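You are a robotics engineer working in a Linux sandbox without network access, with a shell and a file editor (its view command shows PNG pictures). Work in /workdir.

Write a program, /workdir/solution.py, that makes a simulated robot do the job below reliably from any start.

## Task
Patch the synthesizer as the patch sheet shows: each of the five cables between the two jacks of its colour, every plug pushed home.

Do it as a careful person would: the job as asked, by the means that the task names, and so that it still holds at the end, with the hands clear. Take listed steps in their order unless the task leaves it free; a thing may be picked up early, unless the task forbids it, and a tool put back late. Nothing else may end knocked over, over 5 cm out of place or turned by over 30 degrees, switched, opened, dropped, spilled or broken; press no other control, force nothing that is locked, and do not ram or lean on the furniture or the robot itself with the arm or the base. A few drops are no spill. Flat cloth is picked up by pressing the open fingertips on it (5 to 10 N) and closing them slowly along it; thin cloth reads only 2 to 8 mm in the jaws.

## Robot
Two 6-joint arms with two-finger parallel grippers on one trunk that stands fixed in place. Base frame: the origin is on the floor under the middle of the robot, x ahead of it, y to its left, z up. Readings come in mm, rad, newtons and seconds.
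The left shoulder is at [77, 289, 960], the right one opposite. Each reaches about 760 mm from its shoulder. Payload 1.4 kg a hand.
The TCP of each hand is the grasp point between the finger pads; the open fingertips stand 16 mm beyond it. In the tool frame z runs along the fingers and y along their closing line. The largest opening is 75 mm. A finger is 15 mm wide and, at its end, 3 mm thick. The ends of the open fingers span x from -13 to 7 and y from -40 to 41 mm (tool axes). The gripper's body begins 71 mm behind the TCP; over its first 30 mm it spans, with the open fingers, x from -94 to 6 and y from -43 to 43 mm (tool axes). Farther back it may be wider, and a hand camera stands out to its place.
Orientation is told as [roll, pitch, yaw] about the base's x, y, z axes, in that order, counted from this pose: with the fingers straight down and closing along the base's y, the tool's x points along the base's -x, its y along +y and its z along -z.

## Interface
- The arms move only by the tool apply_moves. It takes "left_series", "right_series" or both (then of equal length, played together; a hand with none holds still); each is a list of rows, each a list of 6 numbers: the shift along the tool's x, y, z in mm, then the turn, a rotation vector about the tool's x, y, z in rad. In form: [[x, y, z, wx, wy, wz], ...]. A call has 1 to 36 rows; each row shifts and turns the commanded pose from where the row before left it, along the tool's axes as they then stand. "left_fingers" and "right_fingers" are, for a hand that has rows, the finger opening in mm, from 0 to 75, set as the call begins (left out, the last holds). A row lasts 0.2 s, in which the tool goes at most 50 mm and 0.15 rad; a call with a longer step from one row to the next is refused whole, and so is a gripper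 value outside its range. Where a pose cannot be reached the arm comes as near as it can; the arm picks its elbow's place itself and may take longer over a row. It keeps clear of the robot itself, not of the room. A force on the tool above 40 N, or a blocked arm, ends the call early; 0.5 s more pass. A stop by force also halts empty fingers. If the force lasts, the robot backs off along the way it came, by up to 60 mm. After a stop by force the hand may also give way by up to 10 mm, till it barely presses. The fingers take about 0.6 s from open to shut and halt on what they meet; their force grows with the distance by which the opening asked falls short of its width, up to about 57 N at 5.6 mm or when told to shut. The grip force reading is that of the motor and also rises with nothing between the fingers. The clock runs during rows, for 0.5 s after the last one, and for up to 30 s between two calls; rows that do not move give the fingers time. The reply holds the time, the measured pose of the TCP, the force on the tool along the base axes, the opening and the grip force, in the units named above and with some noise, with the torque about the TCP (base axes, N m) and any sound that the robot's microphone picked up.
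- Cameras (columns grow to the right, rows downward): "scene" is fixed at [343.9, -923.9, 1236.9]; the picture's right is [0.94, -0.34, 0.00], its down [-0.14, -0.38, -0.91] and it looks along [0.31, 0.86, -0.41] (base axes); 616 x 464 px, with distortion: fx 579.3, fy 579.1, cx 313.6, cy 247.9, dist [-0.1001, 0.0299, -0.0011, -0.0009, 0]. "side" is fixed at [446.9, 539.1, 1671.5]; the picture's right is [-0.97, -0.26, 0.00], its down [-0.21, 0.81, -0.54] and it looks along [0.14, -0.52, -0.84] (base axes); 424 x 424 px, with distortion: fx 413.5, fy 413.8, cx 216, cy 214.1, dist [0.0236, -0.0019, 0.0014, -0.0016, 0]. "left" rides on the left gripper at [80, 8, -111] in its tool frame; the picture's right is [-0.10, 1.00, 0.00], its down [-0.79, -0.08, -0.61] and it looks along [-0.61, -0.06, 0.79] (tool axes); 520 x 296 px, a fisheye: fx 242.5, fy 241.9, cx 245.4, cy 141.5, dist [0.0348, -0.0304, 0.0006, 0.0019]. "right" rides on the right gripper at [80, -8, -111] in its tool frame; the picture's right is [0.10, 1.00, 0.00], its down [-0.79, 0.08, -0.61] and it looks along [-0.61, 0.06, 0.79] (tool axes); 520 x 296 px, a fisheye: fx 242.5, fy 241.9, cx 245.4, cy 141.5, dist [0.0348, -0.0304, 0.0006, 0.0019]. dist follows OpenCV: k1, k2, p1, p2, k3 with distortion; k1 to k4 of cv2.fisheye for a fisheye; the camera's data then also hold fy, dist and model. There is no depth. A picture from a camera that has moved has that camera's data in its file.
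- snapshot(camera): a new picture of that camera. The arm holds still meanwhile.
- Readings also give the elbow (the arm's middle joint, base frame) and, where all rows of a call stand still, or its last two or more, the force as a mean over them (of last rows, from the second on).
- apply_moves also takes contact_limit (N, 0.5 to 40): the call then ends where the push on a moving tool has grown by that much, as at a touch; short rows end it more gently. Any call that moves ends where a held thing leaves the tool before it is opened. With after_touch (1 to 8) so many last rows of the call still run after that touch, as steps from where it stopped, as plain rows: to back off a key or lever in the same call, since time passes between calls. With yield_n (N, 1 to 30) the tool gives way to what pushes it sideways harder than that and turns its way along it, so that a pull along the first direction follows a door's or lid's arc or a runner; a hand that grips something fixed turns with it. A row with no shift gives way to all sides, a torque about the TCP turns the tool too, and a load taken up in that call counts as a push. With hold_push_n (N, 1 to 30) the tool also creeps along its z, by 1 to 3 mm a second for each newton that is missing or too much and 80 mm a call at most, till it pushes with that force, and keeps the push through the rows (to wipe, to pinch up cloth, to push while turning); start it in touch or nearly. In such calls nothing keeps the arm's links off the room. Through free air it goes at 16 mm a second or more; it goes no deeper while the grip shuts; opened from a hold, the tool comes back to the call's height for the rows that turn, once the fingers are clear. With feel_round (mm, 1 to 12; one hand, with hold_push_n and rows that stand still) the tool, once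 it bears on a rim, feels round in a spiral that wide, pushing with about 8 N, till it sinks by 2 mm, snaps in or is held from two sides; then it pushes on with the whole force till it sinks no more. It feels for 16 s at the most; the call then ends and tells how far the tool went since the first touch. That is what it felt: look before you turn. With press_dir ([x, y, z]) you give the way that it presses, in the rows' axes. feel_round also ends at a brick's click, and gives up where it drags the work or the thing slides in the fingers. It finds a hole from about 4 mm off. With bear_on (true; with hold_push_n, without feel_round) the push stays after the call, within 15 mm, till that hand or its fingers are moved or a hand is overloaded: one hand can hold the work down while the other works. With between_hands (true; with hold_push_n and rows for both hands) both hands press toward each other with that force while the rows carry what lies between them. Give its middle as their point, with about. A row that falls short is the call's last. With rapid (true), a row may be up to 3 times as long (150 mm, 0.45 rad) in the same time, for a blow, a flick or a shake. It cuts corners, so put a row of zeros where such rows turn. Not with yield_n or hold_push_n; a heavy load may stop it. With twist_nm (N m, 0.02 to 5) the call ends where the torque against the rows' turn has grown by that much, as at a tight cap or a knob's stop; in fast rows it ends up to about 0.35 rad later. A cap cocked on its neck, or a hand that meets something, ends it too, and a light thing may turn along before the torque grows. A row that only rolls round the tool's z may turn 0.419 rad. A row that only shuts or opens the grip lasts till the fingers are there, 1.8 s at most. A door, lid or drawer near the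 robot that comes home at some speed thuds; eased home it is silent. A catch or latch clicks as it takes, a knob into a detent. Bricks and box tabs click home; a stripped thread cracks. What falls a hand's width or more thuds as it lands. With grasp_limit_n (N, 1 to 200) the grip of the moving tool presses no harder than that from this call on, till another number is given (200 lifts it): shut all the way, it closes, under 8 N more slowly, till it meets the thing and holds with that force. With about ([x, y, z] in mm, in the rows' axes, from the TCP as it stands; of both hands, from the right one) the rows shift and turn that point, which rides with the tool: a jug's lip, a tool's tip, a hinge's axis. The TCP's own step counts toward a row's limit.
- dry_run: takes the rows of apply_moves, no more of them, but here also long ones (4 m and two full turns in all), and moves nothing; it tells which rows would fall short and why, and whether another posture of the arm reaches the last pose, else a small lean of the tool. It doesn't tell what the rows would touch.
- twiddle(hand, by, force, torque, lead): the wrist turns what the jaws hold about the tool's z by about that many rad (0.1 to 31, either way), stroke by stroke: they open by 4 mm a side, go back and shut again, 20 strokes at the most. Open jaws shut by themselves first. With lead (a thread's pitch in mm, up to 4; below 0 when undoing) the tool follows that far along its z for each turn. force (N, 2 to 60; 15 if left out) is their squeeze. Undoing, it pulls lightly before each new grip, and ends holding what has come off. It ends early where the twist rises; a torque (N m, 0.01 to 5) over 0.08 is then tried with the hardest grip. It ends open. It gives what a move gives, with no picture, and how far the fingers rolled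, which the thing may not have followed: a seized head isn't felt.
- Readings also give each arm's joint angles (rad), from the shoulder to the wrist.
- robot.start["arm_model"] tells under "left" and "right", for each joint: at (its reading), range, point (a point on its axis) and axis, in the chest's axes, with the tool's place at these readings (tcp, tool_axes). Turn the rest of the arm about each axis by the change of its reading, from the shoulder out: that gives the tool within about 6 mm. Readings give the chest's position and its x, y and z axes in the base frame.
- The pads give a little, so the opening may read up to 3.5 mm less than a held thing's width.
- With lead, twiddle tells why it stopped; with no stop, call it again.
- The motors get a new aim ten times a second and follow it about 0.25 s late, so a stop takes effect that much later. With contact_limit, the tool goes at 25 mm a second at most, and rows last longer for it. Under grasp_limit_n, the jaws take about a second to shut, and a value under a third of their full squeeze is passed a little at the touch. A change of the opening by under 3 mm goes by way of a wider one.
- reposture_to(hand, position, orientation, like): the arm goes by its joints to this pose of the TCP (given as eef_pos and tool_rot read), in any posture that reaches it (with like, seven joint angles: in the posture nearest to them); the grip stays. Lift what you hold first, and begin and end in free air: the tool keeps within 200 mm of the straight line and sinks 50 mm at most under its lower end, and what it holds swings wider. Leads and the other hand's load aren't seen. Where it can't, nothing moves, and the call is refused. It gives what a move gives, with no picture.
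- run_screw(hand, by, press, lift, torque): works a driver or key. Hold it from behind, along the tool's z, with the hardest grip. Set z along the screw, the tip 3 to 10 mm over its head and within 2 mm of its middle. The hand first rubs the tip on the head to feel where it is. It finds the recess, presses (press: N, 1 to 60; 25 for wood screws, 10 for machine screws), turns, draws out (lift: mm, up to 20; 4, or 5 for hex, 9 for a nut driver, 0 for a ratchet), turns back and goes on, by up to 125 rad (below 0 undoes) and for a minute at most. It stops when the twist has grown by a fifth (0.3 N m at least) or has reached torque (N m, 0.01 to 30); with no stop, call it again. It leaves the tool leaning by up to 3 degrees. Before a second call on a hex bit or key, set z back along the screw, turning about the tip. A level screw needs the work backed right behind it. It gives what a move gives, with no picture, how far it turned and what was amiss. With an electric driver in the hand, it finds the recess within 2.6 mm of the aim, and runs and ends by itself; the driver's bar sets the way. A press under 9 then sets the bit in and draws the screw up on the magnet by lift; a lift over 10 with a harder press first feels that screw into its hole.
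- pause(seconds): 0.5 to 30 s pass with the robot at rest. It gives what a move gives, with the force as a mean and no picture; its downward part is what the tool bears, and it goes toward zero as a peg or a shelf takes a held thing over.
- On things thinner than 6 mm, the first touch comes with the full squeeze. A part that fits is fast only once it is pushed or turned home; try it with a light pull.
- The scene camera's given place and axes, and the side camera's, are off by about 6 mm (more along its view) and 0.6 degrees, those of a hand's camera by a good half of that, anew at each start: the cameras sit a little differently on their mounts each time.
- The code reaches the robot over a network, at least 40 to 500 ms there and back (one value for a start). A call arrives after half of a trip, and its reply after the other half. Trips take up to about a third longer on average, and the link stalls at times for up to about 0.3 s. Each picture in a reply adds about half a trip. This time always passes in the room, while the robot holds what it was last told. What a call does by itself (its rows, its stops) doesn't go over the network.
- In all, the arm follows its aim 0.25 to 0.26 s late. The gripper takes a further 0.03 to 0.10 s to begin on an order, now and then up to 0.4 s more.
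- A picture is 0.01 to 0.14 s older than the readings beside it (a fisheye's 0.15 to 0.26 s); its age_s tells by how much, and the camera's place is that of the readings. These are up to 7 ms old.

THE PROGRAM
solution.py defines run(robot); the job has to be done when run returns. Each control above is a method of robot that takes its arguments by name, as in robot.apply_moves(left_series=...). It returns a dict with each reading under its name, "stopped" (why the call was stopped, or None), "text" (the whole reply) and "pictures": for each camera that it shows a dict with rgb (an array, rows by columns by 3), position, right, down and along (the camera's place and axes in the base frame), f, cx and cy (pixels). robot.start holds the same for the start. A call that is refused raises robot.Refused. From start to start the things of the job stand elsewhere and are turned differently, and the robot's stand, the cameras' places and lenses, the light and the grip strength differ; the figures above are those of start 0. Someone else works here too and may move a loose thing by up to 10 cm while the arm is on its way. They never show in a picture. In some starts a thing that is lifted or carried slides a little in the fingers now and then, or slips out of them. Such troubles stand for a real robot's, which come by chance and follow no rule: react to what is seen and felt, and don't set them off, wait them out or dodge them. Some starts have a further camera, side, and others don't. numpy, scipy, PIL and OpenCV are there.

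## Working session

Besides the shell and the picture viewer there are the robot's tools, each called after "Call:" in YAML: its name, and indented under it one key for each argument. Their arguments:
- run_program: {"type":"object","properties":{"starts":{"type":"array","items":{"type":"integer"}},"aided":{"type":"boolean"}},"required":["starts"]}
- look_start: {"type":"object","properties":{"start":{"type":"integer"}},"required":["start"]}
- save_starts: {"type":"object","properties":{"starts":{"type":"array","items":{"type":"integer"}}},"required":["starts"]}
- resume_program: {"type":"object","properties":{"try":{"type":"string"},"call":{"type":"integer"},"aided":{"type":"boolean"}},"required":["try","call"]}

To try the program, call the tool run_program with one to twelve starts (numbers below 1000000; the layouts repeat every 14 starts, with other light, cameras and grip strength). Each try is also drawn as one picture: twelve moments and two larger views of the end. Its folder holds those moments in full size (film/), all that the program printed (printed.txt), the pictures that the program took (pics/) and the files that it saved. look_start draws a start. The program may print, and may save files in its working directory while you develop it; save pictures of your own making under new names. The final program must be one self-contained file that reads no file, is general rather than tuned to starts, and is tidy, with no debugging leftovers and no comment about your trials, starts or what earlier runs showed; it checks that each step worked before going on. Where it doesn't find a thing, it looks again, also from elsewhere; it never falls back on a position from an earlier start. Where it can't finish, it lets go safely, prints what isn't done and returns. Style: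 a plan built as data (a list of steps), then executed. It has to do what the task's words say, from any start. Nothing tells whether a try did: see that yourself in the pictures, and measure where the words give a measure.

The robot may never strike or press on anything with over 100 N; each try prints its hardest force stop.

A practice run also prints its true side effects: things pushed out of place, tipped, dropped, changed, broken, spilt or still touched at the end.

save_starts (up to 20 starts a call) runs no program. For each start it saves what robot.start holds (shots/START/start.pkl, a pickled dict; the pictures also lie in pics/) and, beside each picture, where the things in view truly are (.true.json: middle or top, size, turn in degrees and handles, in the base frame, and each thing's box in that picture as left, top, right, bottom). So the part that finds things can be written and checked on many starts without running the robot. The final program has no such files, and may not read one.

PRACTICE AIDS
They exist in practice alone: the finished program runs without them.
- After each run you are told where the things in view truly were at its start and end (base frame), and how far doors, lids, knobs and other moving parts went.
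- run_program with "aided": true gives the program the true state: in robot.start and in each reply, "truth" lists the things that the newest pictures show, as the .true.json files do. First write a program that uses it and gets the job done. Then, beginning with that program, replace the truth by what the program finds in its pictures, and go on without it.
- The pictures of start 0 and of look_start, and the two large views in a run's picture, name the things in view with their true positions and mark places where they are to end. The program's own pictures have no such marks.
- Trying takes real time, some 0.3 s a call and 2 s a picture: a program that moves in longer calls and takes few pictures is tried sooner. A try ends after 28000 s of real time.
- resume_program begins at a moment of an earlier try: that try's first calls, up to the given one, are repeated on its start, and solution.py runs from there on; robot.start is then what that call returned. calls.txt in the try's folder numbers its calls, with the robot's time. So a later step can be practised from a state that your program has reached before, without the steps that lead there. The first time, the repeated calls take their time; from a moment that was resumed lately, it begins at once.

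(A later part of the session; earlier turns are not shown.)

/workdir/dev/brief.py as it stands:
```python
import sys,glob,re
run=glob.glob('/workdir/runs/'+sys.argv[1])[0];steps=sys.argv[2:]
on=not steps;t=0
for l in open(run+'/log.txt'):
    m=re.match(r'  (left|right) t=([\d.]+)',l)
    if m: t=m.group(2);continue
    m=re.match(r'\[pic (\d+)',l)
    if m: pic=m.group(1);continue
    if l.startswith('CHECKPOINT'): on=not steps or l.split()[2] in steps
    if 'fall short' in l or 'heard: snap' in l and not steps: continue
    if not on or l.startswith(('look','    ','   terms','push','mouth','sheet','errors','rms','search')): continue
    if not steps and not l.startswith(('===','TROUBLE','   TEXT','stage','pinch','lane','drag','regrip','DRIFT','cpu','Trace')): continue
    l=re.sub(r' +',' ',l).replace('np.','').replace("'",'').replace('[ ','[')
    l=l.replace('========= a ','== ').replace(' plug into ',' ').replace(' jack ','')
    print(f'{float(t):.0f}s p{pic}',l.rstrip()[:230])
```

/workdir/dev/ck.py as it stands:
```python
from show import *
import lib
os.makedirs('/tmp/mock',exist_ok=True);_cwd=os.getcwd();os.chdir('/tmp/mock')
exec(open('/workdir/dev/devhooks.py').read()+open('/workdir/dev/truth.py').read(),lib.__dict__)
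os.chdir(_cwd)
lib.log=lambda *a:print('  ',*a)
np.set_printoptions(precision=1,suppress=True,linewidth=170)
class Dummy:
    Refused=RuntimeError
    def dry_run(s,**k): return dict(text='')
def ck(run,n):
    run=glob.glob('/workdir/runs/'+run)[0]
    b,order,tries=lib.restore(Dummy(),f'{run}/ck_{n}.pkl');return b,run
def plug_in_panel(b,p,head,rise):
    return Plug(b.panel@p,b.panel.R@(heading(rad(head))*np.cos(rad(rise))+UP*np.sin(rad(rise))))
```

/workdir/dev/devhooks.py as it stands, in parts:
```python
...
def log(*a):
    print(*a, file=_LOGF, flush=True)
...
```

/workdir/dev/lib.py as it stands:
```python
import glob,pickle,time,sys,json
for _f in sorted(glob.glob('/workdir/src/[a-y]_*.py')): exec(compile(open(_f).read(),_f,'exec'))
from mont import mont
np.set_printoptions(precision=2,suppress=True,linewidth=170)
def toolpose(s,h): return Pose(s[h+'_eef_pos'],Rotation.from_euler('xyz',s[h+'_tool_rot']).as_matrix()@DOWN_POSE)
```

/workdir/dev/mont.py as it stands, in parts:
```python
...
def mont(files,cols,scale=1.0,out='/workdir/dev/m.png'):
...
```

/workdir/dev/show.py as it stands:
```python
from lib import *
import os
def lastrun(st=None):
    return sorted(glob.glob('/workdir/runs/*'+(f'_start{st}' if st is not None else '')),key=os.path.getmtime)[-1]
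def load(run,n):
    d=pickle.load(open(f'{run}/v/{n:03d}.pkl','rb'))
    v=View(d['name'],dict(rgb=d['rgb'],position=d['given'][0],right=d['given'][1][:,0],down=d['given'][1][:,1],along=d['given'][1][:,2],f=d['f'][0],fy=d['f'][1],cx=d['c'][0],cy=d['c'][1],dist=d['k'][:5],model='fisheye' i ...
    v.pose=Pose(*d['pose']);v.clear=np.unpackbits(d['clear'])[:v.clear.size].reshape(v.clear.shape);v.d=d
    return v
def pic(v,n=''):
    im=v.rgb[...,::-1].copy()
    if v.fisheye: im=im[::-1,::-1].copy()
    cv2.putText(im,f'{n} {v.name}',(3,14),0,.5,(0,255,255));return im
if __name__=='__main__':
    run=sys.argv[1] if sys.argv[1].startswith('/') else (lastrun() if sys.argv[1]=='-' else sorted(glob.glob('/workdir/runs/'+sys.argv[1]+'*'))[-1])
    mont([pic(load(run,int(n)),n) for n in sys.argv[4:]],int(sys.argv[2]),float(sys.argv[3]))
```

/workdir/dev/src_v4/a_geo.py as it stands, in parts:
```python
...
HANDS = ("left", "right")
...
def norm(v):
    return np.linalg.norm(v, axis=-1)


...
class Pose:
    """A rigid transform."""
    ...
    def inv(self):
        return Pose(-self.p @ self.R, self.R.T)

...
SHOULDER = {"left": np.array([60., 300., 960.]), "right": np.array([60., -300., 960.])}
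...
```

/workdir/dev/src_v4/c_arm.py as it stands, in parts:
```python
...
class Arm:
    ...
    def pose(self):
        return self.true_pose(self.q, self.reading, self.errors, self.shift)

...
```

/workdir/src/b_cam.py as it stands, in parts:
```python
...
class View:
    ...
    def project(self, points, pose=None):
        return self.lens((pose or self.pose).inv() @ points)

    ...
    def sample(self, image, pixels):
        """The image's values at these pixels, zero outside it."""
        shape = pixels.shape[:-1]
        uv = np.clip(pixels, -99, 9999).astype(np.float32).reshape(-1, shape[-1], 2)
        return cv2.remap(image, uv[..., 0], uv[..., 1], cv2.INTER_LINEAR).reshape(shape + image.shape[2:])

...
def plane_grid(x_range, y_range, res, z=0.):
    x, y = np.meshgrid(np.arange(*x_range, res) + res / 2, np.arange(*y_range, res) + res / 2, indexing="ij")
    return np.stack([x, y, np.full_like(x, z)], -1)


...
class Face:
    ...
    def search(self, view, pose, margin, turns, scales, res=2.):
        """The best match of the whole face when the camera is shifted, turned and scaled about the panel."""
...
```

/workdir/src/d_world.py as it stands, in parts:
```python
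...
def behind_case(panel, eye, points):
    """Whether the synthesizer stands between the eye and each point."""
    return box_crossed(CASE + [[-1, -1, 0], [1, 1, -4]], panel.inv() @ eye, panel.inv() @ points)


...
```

View /workdir/dev/m.png

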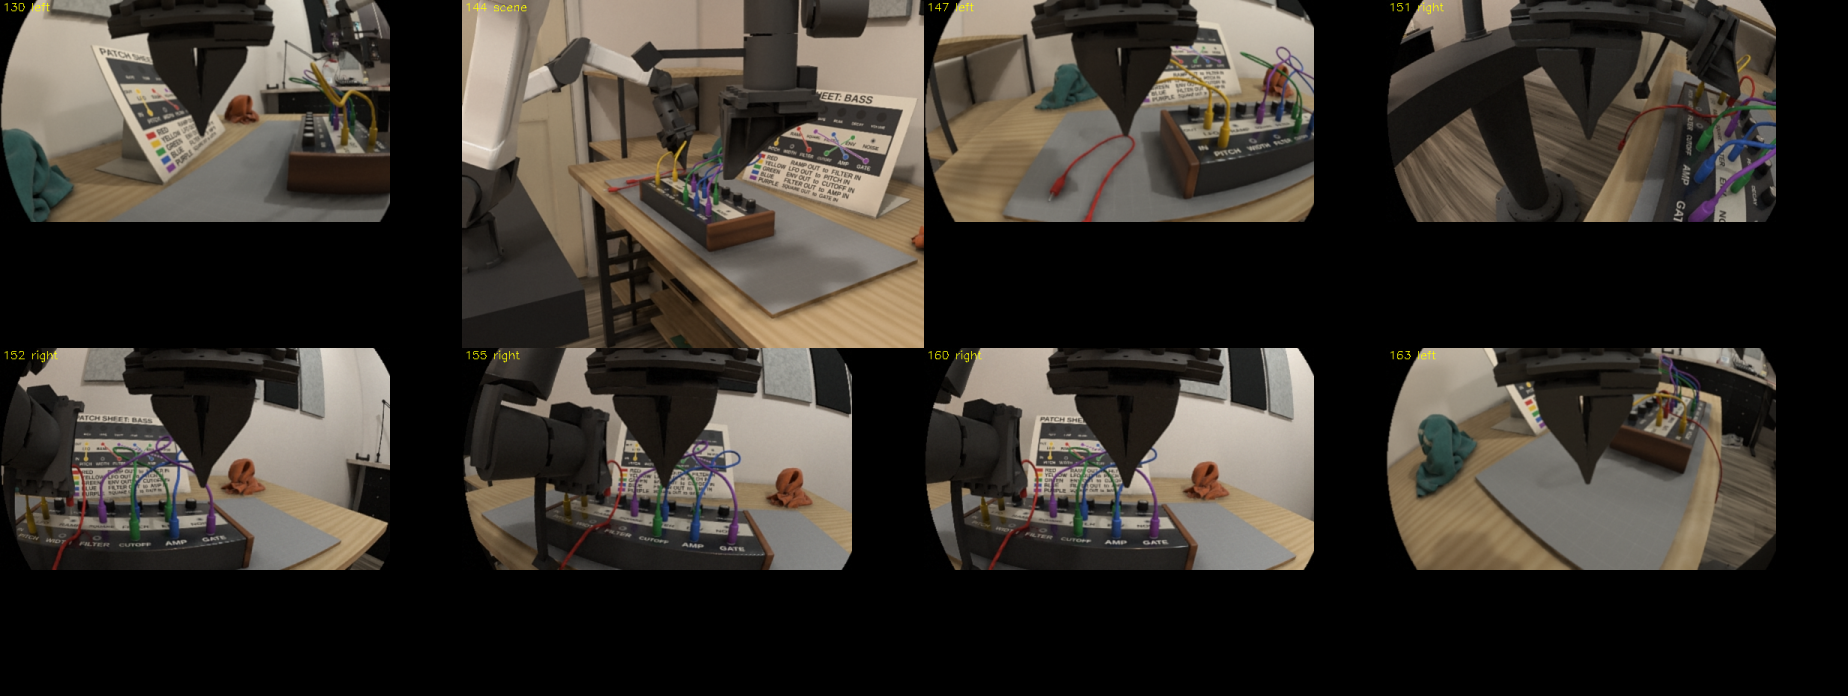

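```bash
cd /workdir/dev && cat > seg.py <<'EOF'
import sys,glob,re
run=glob.glob('/workdir/runs/'+sys.argv[1])[0];t0,t1=map(float,sys.argv[2:4]);t=0;pic=0
for l in open(run+'/log.txt'):
    m=re.match(r'  (left|right) t=([\d.]+)',l)
    if m: t=float(m.group(2))
    if not t0<=t<=t1 or 'fall short' in l or l.startswith(('   terms','CHECK')): continue
    if len(sys.argv)>4 and not re.search(sys.argv[4],l): continue
    print(re.sub(r' +',' ',l).replace('np.','').replace("'",'').replace('[ ','[').replace('array','').rstrip()[:190])
EOF
python seg.py 017_start17 178 240 'right t|push|enter|regrip|TEXT|look' | head -42; echo; python seg.py 017_start14 560 584; echo;  python seg.py 017_start23 738 768
```

```text
 right t=180.6 rows=7 at=[508. -118.3 839.2] err=[-0.8 -1.1 -0.8] F=[-0.2 -0.2 1.2] w=10.5 {}
look left (24, ([-0.5, -0.7, -1.2, -0. , 0.1, -0.1]))
 right t=184.8 rows=7 at=[508.8 -117.9 839.8] err=[-0.6 -1.4 -1. ] F=[-1.2 -0.8 1.1] w=10.5 {}
look left (26, ([-0.4, -0.5, -1. , -0. , 0.1, -0.1]))
 right t=189.4 rows=9 at=[508.9 -118.9 828.6] err=[5.1 0.9 10.8] F=[-1. -0.3 3.3] w=10.5 {}
enter tip [0.1 -1.1 -6.3] [-1. -0.3 3.3]
 right t=191.5 rows=4 at=[508.7 -120.1 826.8] err=[9.7 4.3 19.3] F=[3.4 0.9 3.2] w=10.5 {}
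push 5 tip [-0.2 -2.3 -8. ] [3.4 0.9 3.2] 0
 right t=193.4 rows=3 at=[509.5 -119.9 827.4] err=[0.8 -0.7 0.6] F=[-3.6 -0.5 3. ] w=10.5 {}
 right t=195.3 rows=3 at=[509.8 -120.3 827.6] err=[0.3 -0.4 0.2] F=[-2.8 1. 2. ] w=10.5 {}
 right t=197.2 rows=5 at=[510.3 -119.3 828.4] err=[0.9 0.6 1. ] F=[-0.8 0. 0.2] w=15.5 {right_fingers: 16.0}
 right t=199.4 rows=5 at=[509.7 -121. 826.8] err=[0.3 -0.5 -0. ] F=[-1.3 -0.7 -0.6] w=15.5 {}
 right t=201.4 rows=3 at=[510. -121. 826.9] err=[0.7 -0.8 0. ] F=[0.2 0.3 -1.1] w=15.5 {}
 right t=203.6 rows=5 at=[509.9 -118.8 827.6] err=[0.7 1.4 0.6] F=[1.9 1.2 -0.2] w=10.5 {right_fingers: 0.0}
regrip [0.6 1.9 0.8]
 right t=205.7 rows=4 at=[509.2 -117.9 826.3] err=[12.2 6.4 15.9] F=[0.2 -0.4 3. ] w=10.5 {}
push 5 tip [0.5 0.9 -8. ] [0.2 -0.4 3. ] 0
 right t=207.9 rows=4 at=[508.8 -118.8 824.4] err=[20. 9.2 24.2] F=[3.2 1.4 5.4] w=10.5 {}
push 8 tip [-0. -0.1 -9.9] [3.2 1.4 5.4] 0
 right t=210.0 rows=4 at=[507.9 -119.6 820. ] err=[27.6 12.2 30.4] F=[2. 1.2 7.6] w=10.5 {}
push 11 tip [-1.2 -1. -14.4] [2. 1.2 7.6] 0
 TEXT [heard: snap]
 right t=212.1 rows=4 at=[507. -120.2 815.8] err=[35.7 15.8 38.8] F=[-0.7 -0.3 13.2] w=10.5 {}
push 14 tip [-2.1 -1.7 -18.6] [-0.7 -0.3 13.2] 1
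 right t=214.5 rows=5 at=[510.1 -118.6 820.7] err=[0. 0.1 -0.1] F=[-1.6 1.2 0.4] w=10.5 {}
 right t=216.6 rows=5 at=[510. -118.4 820.7] err=[-0.1 0.2 -0.1] F=[-0.4 0.7 0.2] w=20.6 {right_fingers: 20.0}
 right t=218.8 rows=4 at=[491.2 -118.7 836.3] err=[1.1 -0.2 0.2] F=[1.4 -0.1 -1.3] w=20.6 {}
 right t=221.1 rows=5 at=[477.8 -119.5 897.2] err=[0.2 -0.9 -0.3] F=[1.9 0.1 -0.8] w=20.6 {}
 right t=231.0 rows=15 at=[466.2 -402.2 862. ] err=[-1. 0.4 3.9] F=[1. -0.6 1.5] w=0.0 {right_fingers: 0.0}
look right (44, ([0.7, -1.3, 0.5, -0.1, 0.1, 0.2]))
 right t=236.2 rows=9 at=[526.4 -493.4 860.4] err=[-0.8 -0.8 2.4] F=[0.4 -0.4 1.5] w=0.0 {}
look right (29, ([0. , 0. , 2.9, 0.1, -0. , 0. ]))

 right t=561.0 rows=8 at=[397.6 -258.3 1111.8] err=[-2. -2.5 -4.9] F=[-0.3 0.9 0.6] w=10.2 {}
[pic 60 scene]
 right t=564.2 rows=8 at=[447. -257.9 1062.9] err=[-2.7 -2.3 -3.8] F=[0.7 0.5 0.8] w=10.2 {}
 right t=565.4 rows=1 at=[447. -257.9 1062.8] err=[-2.7 -2.3 -3.9] F=[0.4 0.5 -0.1] w=10.2 {}
[pic 61 scene]
 right t=568.7 rows=8 at=[506. -257.3 1008.1] err=[-3.7 -2.1 -3.7] F=[-1.3 0.6 -0.1] w=10.2 {}
 right t=569.7 rows=1 at=[506. -257.3 1008. ] err=[-3.7 -2.1 -3.8] F=[-0.6 0.2 -0.7] w=10.2 {}
[pic 62 scene]
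 right t=572.9 rows=8 at=[556.8 -257. 958.2] err=[-2.8 -2.2 -3.6] F=[-1.5 0. 0.3] w=10.2 {}
 right t=573.9 rows=1 at=[556.9 -257. 958.2] err=[-2.7 -2.2 -3.6] F=[-1.5 -0.2 -0.3] w=10.2 {}
[pic 63 scene]
 right t=578.7 rows=16 at=[451.3 -326.4 779.1] err=[-0.3 -0.9 -4.3] F=[-0.1 0.3 0.7] w=10.2 {}
 right t=580.6 rows=6 at=[474.1 -326.1 759.3] err=[-1.9 -0.7 -3.6] F=[-1.9 -1.4 0.9] w=10.2 {}
 TEXT [stopped in row 4 (right hand): the force on the tool passed its limit at 53 N (the readings are from after the stop); the commanded pose is now the measured one]
 right t=582.4 rows=5 at=[477.4 -326.4 757.8] err=[-3.1 -1.6 4.7] F=[-2.6 0.3 6. ] w=10.2 {} stopped in row 4 (right hand): the force on the tool passed its limit at 53 N (the readings are f
set down off by [-4.6 -0.9 0.6 0.3 0.2 0.2]

 right t=744.6 rows=28 at=[592.4 -187.7 1162.2] err=[1.3 -1.9 -1.7] F=[-0.5 0.3 -1.6] w=9.9 {}
[pic 82 scene]
TROUBLE the right arm finds no free way
 right t=752.8 rows=41 at=[693.1 -167.5 827.6] err=[3.8 -2.5 42.6] F=[-1.4 -0.3 0.4] w=9.9 {}
 right t=754.5 rows=41 at=[689.5 -166.2 787.5] err=[0.2 -1.3 2.5] F=[0.2 -0.5 1.1] w=9.9 {}
stage cost 7.6 at [-55. -260. -45.5] heading -0 rise 0 roll 0
brushing route 16
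 right t=763.0 rows=30 at=[431.5 -307.9 782.8] err=[0.5 -0.1 -1.6] F=[-0.3 0.3 1.8] w=9.9 {}
 right t=764.9 rows=6 at=[453.6 -307.7 763.9] err=[-1.9 -0.2 0.1] F=[-16.6 0.2 20.5] w=9.8 {}
 TEXT [stopped in row 3 (right hand): the force on the tool passed its limit at 54 N (the readings are from after the stop); the commanded pose is now the measured one]
 right t=766.1 rows=5 at=[456. -307.5 765. ] err=[-4. -0.2 10.6] F=[-3.7 0. 5.3] w=9.8 {} stopped in row 3 (right hand): the force on the tool passed its limit at 54 N (the readings are from
set down off by [-4.9 0.1 6.7 -0.1 -0.2 0.4]
```

```bash
cd /workdir/dev && cat > synth.py <<'EOF'
import pickle,glob,sys,numpy as np
for run in sorted(glob.glob('/workdir/runs/'+sys.argv[1])):
    last=None;out=[]
    for f in sorted(glob.glob(run+'/v/[0-9]*.pkl')):
        d=pickle.load(open(f,'rb'))
        for t in d['truth'] or []:
            if t['name']=='desk synthesizer':
                s=np.r_[t['centre'][:2],t['yaw']]
                if last is None or abs(s-last).max()>1.1: out.append(f"p{int(f[-7:-4])}:{s.round().astype(int).tolist()}");last=s
    print(run[-7:],' '.join(out))
EOF
python synth.py '017*'; python seg.py 017_start17 236 330 'right t|push|enter|regrip|TEXT|look|pic|DRIFT|hold ' | head -50
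```

```text
start14 p1:[528, -5, -90]
start15 p3:[525, -50, -90]
start17 p1:[522, -44, -90] p88:[518, -46, -93]
start18 p1:[523, -48, -89]
start19 p1:[524, -48, -89]
start20 p1:[530, -87, -89]
start21 p3:[525, -50, -90]
start22 p1:[465, 99, -134]
start23 p1:[528, -48, -89] p113:[530, -48, -88]
start24 p1:[528, 56, -87]
start25 p1:[525, -150, -90] p150:[523, -151, -91]
start26 p1:[468, -92, -45] p163:[456, -97, -49]
 right t=236.2 rows=9 at=[526.4 -493.4 860.4] err=[-0.8 -0.8 2.4] F=[0.4 -0.4 1.5] w=0.0 {}
[pic 28 right]
DRIFT (float64(6.364950169559181), float64(2.886268019203726)) 29
look right (29, ([0. , 0. , 2.9, 0.1, -0. , 0. ]))
 right t=242.8 rows=10 at=[483.5 -354.5 799.7] err=[0.1 -0.1 1.6] F=[0. 0.8 1.5] w=29.9 {right_fingers: 30.0}
[pic 29 right]
 right t=245.5 rows=6 at=[476.4 -358.8 768. ] err=[-0.1 -0.1 1.7] F=[-2. 0.3 0.8] w=29.9 {}
 right t=247.6 rows=6 at=[477.2 -359.1 760.9] err=[-0.7 -0.7 7.3] F=[-1.3 -0.6 8.3] w=29.9 {}
 right t=249.7 rows=5 at=[477.1 -358.7 760.9] err=[-0.8 -0.2 7.3] F=[0.6 0.9 6.9] w=10.5 {right_fingers: 0.0}
 right t=251.7 rows=5 at=[479.5 -358.5 798.2] err=[-0.9 -0.6 0.2] F=[4.3 -0.3 -0.9] w=10.5 {}
[pic 30 right]
 right t=259.4 rows=27 at=[468.2 -122.4 871.4] err=[0.1 -1.1 0.8] F=[-1.5 -0.9 0.4] w=10.5 {}
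 right t=261.5 rows=6 at=[467.3 -123.2 846.2] err=[-1. -1.9 -0.3] F=[-1.3 -0.1 1.5] w=10.5 {}
[pic 31 left]
DRIFT (float64(6.433718039215689), float64(0.1778830191469252)) 25
look left (25, ([0. , 0. , -0.1, 0.1, -0. , 0. ]))
hold [33.9 0.7 15.2] was [30.3 0. 15.2] lean 84.3 side 0.5 [True_] from [-159.3 118.3 119.2]
[pic 32 left]
look left (28, ([1.1, -1.7, 2.6, -0.1, -0.2, -0.4]))
hold [34.1 1.1 14.3] was [33.9 0.7 15.2] lean 87.8 side -0.0 [True_, True_] from [12.6 198.3 116.4]
 right t=275.7 rows=6 at=[464. -113.4 849.2] err=[0.2 0.1 0.2] F=[-0.5 -1. 0.5] w=10.5 {}
[pic 33 left]
look left (27, ([-1.4, -0.2, 0.4, -0. , 0.1, -0.4]))
hold [34.3 1.1 15.8] was [34.1 1.1 14.3] lean 86.3 side 0.0 [True_] from [-13.8 183.7 117.9]
[pic 34 left]
look left (31, ([-1.5, -1. , 0.4, 0.1, -0. , -0.1]))
hold [34. 0.4 16. ] was [34.3 1.1 15.8] lean 86.0 side 1.2 [True_, True_] from [-202.3 151.7 117.7]
 right t=288.5 rows=7 at=[462.2 -113.9 838.5] err=[0.1 -1. 0.4] F=[-0.9 -0.7 1. ] w=10.4 {}
 right t=291.2 rows=7 at=[462. -113. 837.7] err=[-0. -0.8 -0.1] F=[-0.9 -0.8 -0.4] w=10.4 {}
[pic 35 left]
look left (29, ([-1. , -1. , 0.3, 0. , -0. , -0.1]))
hold [34.2 0.1 16.2] was [34. 0.4 16. ] lean 85.6 side 1.4 [True_, True_] from [-202.6 151.7 117.7]
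 right t=296.0 rows=9 at=[462.5 -113.2 828.3] err=[2.7 0.7 7.4] F=[1.7 0.3 3.9] w=10.4 {}
enter tip [0.4 -0.2 -5.1] [1.7 0.3 3.9]
 right t=298.1 rows=4 at=[462.5 -113.8 825.8] err=[4.2 2.4 8.8] F=[1.2 0.3 3.8] w=10.4 {}
push 5 tip [0.3 -1. -7.6] [1.2 0.3 3.8] 0
 right t=300.1 rows=3 at=[462.3 -113.4 826.6] err=[-0.3 -0.4 0.7] F=[-0.3 -0.3 -0.3] w=10.4 {}
 right t=301.9 rows=3 at=[462.8 -113.8 826.7] err=[0.5 -0.4 0. ] F=[1.1 1.3 -2.1] w=10.4 {}
 right t=304.0 rows=5 at=[461.8 -113.7 826.5] err=[-0.5 -0.3 -0.1] F=[0.9 -0.6 -0.8] w=16.3 {right_fingers: 16.0}
 right t=306.5 rows=6 at=[464.9 -114.8 827.5] err=[-0.5 -1.3 0.2] F=[0.6 0.1 -2. ] w=16.3 {}
 right t=308.6 rows=3 at=[465.8 -113.7 828.4] err=[0.2 -1.3 1.1] F=[-1.5 0.3 -0.5] w=16.3 {}
 right t=310.8 rows=5 at=[465.8 -113.8 828.6] err=[0.1 -1.4 1.3] F=[-0.7 -0.7 -0.2] w=10.5 {right_fingers: 0.0}
regrip [0.4 -0.6 1.2]
 right t=312.9 rows=4 at=[465.4 -115.2 827.5] err=[8.1 1.7 10.3] F=[0.5 0.7 3.3] w=10.4 {}
push 5 tip [0. -2.2 -6.8] [0.5 0.7 3.3] 0
 right t=314.9 rows=4 at=[464.7 -115.1 826. ] err=[12.8 3.7 15.6] F=[-0.5 0.2 5.4] w=10.4 {}
push 8 tip [-0.6 -1.9 -8.3] [-0.5 0.2 5.4] 0
 right t=317.1 rows=4 at=[463.7 -115.2 823.9] err=[17.4 5.6 20.7] F=[1.3 0.5 8. ] w=10.4 {}
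push 11 tip [-1.6 -2. -10.4] [1.3 0.5 8. ] 0
 TEXT [heard: snap]
```

```bash
cd /workdir/dev && cat > top.py <<'EOF'
# top view mosaic of the table plane from a run's first pictures
from ck import *
ims=[]
for r in sys.argv[1:]:
    run=glob.glob('/workdir/runs/'+r)[0];P=Pose(*load(run,18).d['panel'])
    g=P@plane_grid((-260,420),(-760,760),2.5,-57);tot=np.zeros(g.shape[:2]+(3,));w=np.zeros(g.shape[:2])+1e-30
    for n in range(1,19):
        v=load(run,n);px=v.project(g);ok=(v.sample(v.clear,px)>0)&~behind_case(P,v.pose.p,g)&((v.pose.inv()@g)[...,2]>0)
        d=v.pose.p-g;k=ok*(d[...,2]/norm(d)**2*v.f[0])**8;tot+=k[...,None]*v.sample(v.rgb,px);w+=k
    im=(tot/w[...,None]).astype(np.uint8)[::-1,::-1,::-1].copy()
    for x in range(-200,401,100): cv2.putText(im,str(x),(0,int((420-x)/2.5)),0,.4,(0,255,255))
    for y in range(-700,701,100): cv2.putText(im,'|'+str(y),(int((760-y)/2.5)-2,268),0,.35,(0,255,255))
    for h in HANDS:
        s=P.inv()@SHOULDER[h];cv2.circle(im,(int((760-s[1])/2.5),int((420-s[0])/2.5)),int(650/2.5),(255,255,255))
    cv2.putText(im,r[-2:],(300,14),0,.5,(0,255,255));ims.append(im)
mont(ims,3,1)
EOF
python top.py 017_start14 017_start15 017_start17 017_start18 017_start19 017_start20 017_start21 017_start22 017_start23 017_start24 017_start25 017_start26
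```

```text
(no output)
```

View /workdir/dev/m.png

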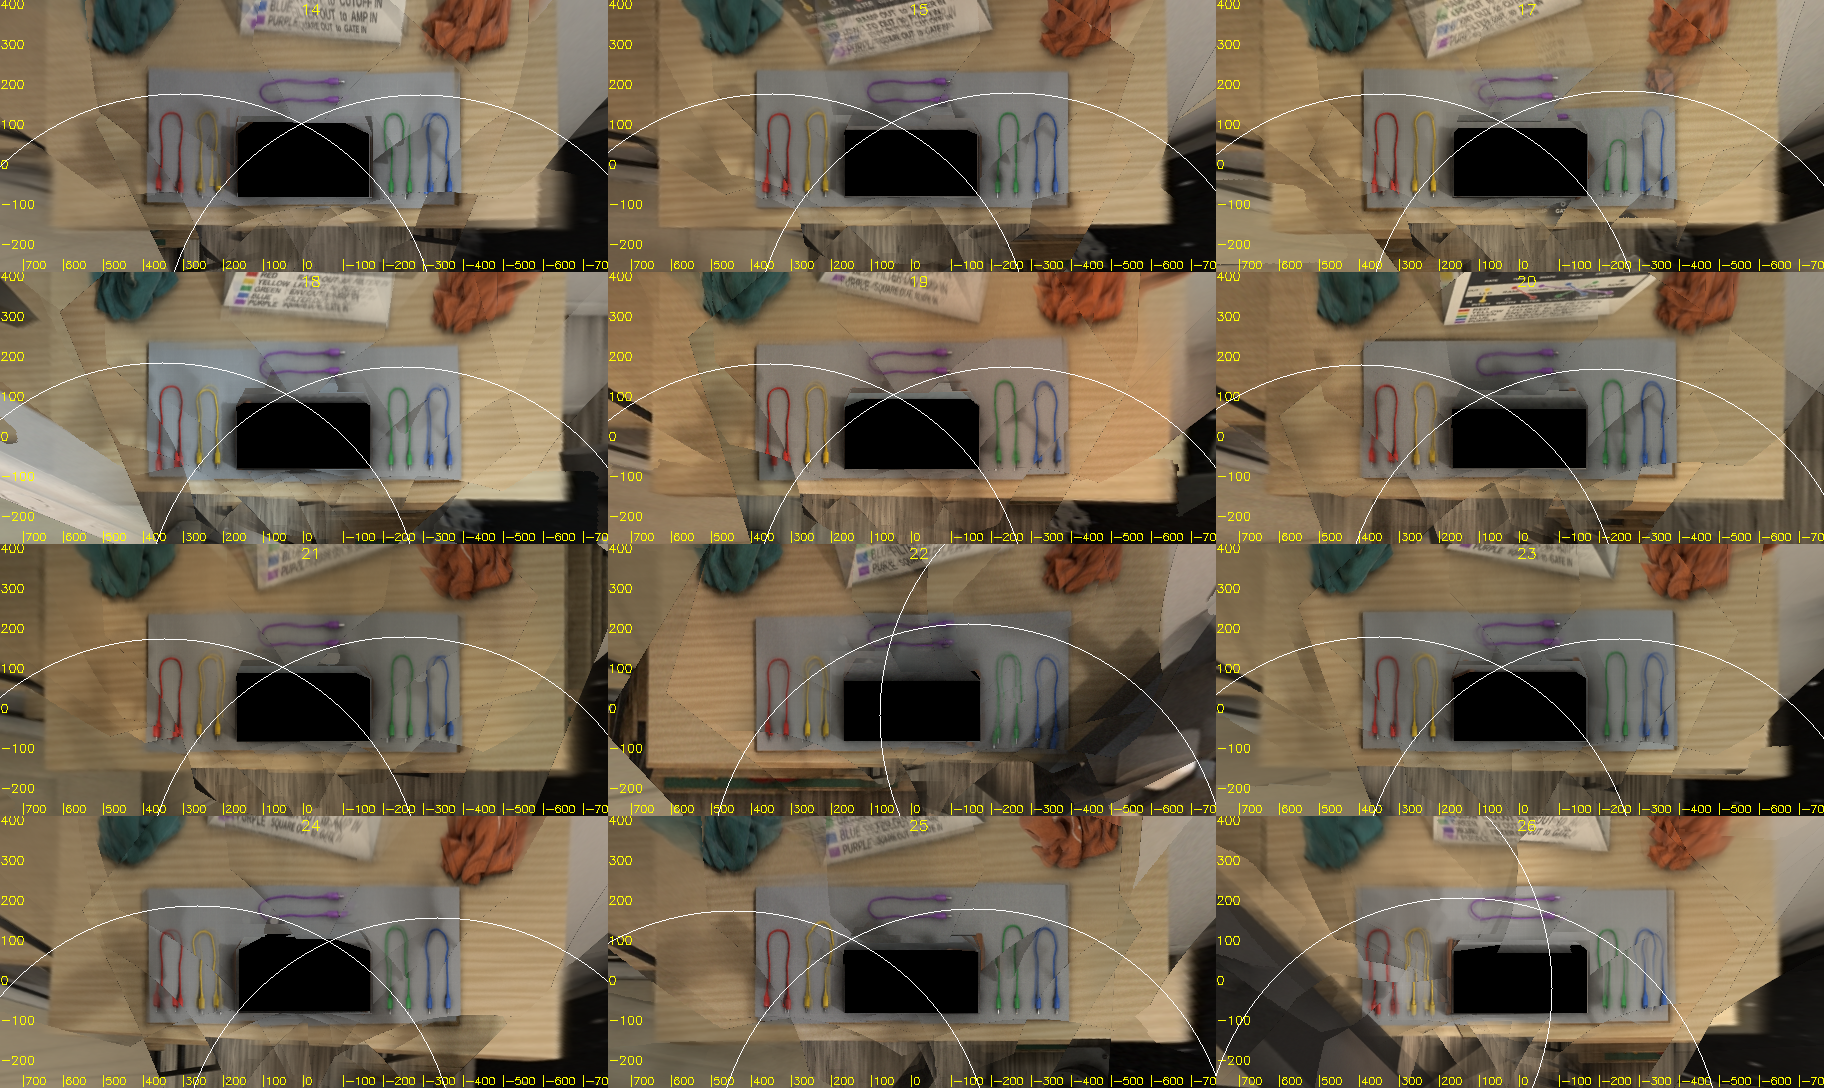

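```bash
cd /workdir/dev && for s in 22 26; do echo "#### $s"; python brief.py 017_start$s | grep -v regrip | sed 's/float64//g' | cut -c1-110 | head -42; done; grep "^grasp" ../runs/017_start22/log.txt | tail -5 | cut -c1-110
```

```text
#### 22
116s p18 == green OUT5
208s p25 == blue IN5
303s p33 == blue OUT4
440s p44 == green IN4
575s p55 == purple IN6
626s p59 pinch right at [162.1 88.8 -51.5] tilt 48 yaw 31 cost 3.4 room 17
626s p59 lane cost 7.7 at [-55. -280. -45.5] heading 15 yaw 61
626s p59 stage cost 8.9 at [-15. -320. -45.5] heading -15 rise 0 roll -20
665s p66  TEXT [heard: thud]
675s p68 == purple IN6
794s p80 == purple OUT3
964s p98 TROUBLE no loose purple plug is in sight
972s p98 == purple OUT3
1131s p117 TROUBLE no loose purple plug is in sight
1138s p117 == purple OUT3
1274s p134 TROUBLE no loose purple plug is in sight
1281s p134 == purple OUT3
1420s p151 DRIFT ((108.77335594193445), (16.24026049101451)) 5
1451s p154 TROUBLE no loose purple plug is in sight
1461s p154 == purple OUT3
1509s p160 TROUBLE the plug is no longer where it was seen
1515s p160 == yellow OUT1
1528s p162 stage cost 8.6 at [-35. -280. -45.5] heading -15 rise 0 roll 0
1564s p165 cpu 315.97493781500003
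#### 26
63s p13 DRIFT ((5.083017320835788), (1.847424208215216)) 37
72s p15 DRIFT ((6.467181378001859), (0.6379375288885388)) 33
116s p22 == yellow OUT1
142s p26 DRIFT ((6.838393568680589), (1.3201966901933702)) 45
149s p27 DRIFT ((6.950010828843596), (4.482536767155466)) 28
233s p36 == yellow IN1
249s p37 DRIFT ((6.489104671102487), (0.9307954000970775)) 30
288s p41 DRIFT ((7.893844718193534), (0.867195897672218)) 30
295s p42 DRIFT ((5.197017368108211), (0.4473358352776131)) 43
327s p44 == red OUT2
454s p59 == purple IN6
589s p73 == purple OUT3
728s p91 TROUBLE no loose purple plug is in sight
738s p91 == purple OUT3
770s p94 TROUBLE no hand gets at the purple plug
786s p94 == green OUT5
799s p96 stage cost 9.4 at [5. 240. -45.5] heading 0 rise 0 roll 0
838s p99 == green OUT5
898s p104  TEXT [the left forearm leant on something, up to 15 N]
980s p113 TROUBLE the plug sits too badly in the hand to reach its jack
1000s p113 stage cost 9.8 at [-55. 260. -45.5] heading 0 rise 0 roll 0
1016s p114 == green OUT5
1122s p126 == purple OUT3
1161s p128 TROUBLE the purple cable cannot be laid out anew
1165s p128 == blue IN5
1176s p130 stage cost 13.5 at [65. 260. -45.5] heading 0 rise 0 roll 0
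1212s p133 == blue OUT4
1303s p144 DRIFT ((4.197572345567582), (5.466255776291973)) 19
1311s p145 DRIFT ((3.7394340327544304), (5.320405655991635)) 17
1320s p146 DRIFT ((3.007844791855361), (5.274298576201204)) 18
1334s p146 TROUBLE the plug has slipped
1345s p146 == blue IN5
1438s p155 == blue OUT4
1454s p157 TROUBLE the plug does not stand in its jack
1461s p157 == blue OUT4
1527s p164 DRIFT ((13.817085606651228), (1.1140352133008917)) 13
1534s p165 DRIFT ((13.988994434915123), (1.4462508727371763)) 22
1697s p184 TROUBLE the pin does not find the jack
1708s p184 stage cost 7.5 at [-35. -240. -45.5] heading -150 rise 0 roll 0
1708s p184  TEXT [heard: pop]
1772s p191 cpu 355.601741743
grasp right lean 100 roll 0 skew 0 bite 6.0 direct False cost 9.4 room 40.7 open 28.0 deeper 0.1 clutter 0/291
grasp right lean 65 roll 0 skew 0 bite 6.0 direct True cost 2.3 room 18.6 open 28.0 deeper 0.1 clutter 0/0
grasp left lean 75 roll 5 skew 0 bite 6.0 direct True cost 2.6 room 8.4 open 28.0 deeper 0.9 clutter 0/1
grasp left lean 110 roll 0 skew 0 bite 6.0 direct False cost 9.5 room 43.5 open 28.0 deeper 0.2 clutter 0/424
grasp left lean 100 roll 0 skew 0 bite 6.0 direct False cost 10.1 room 6.5 open 28.0 deeper 0.3 clutter 0/232
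```

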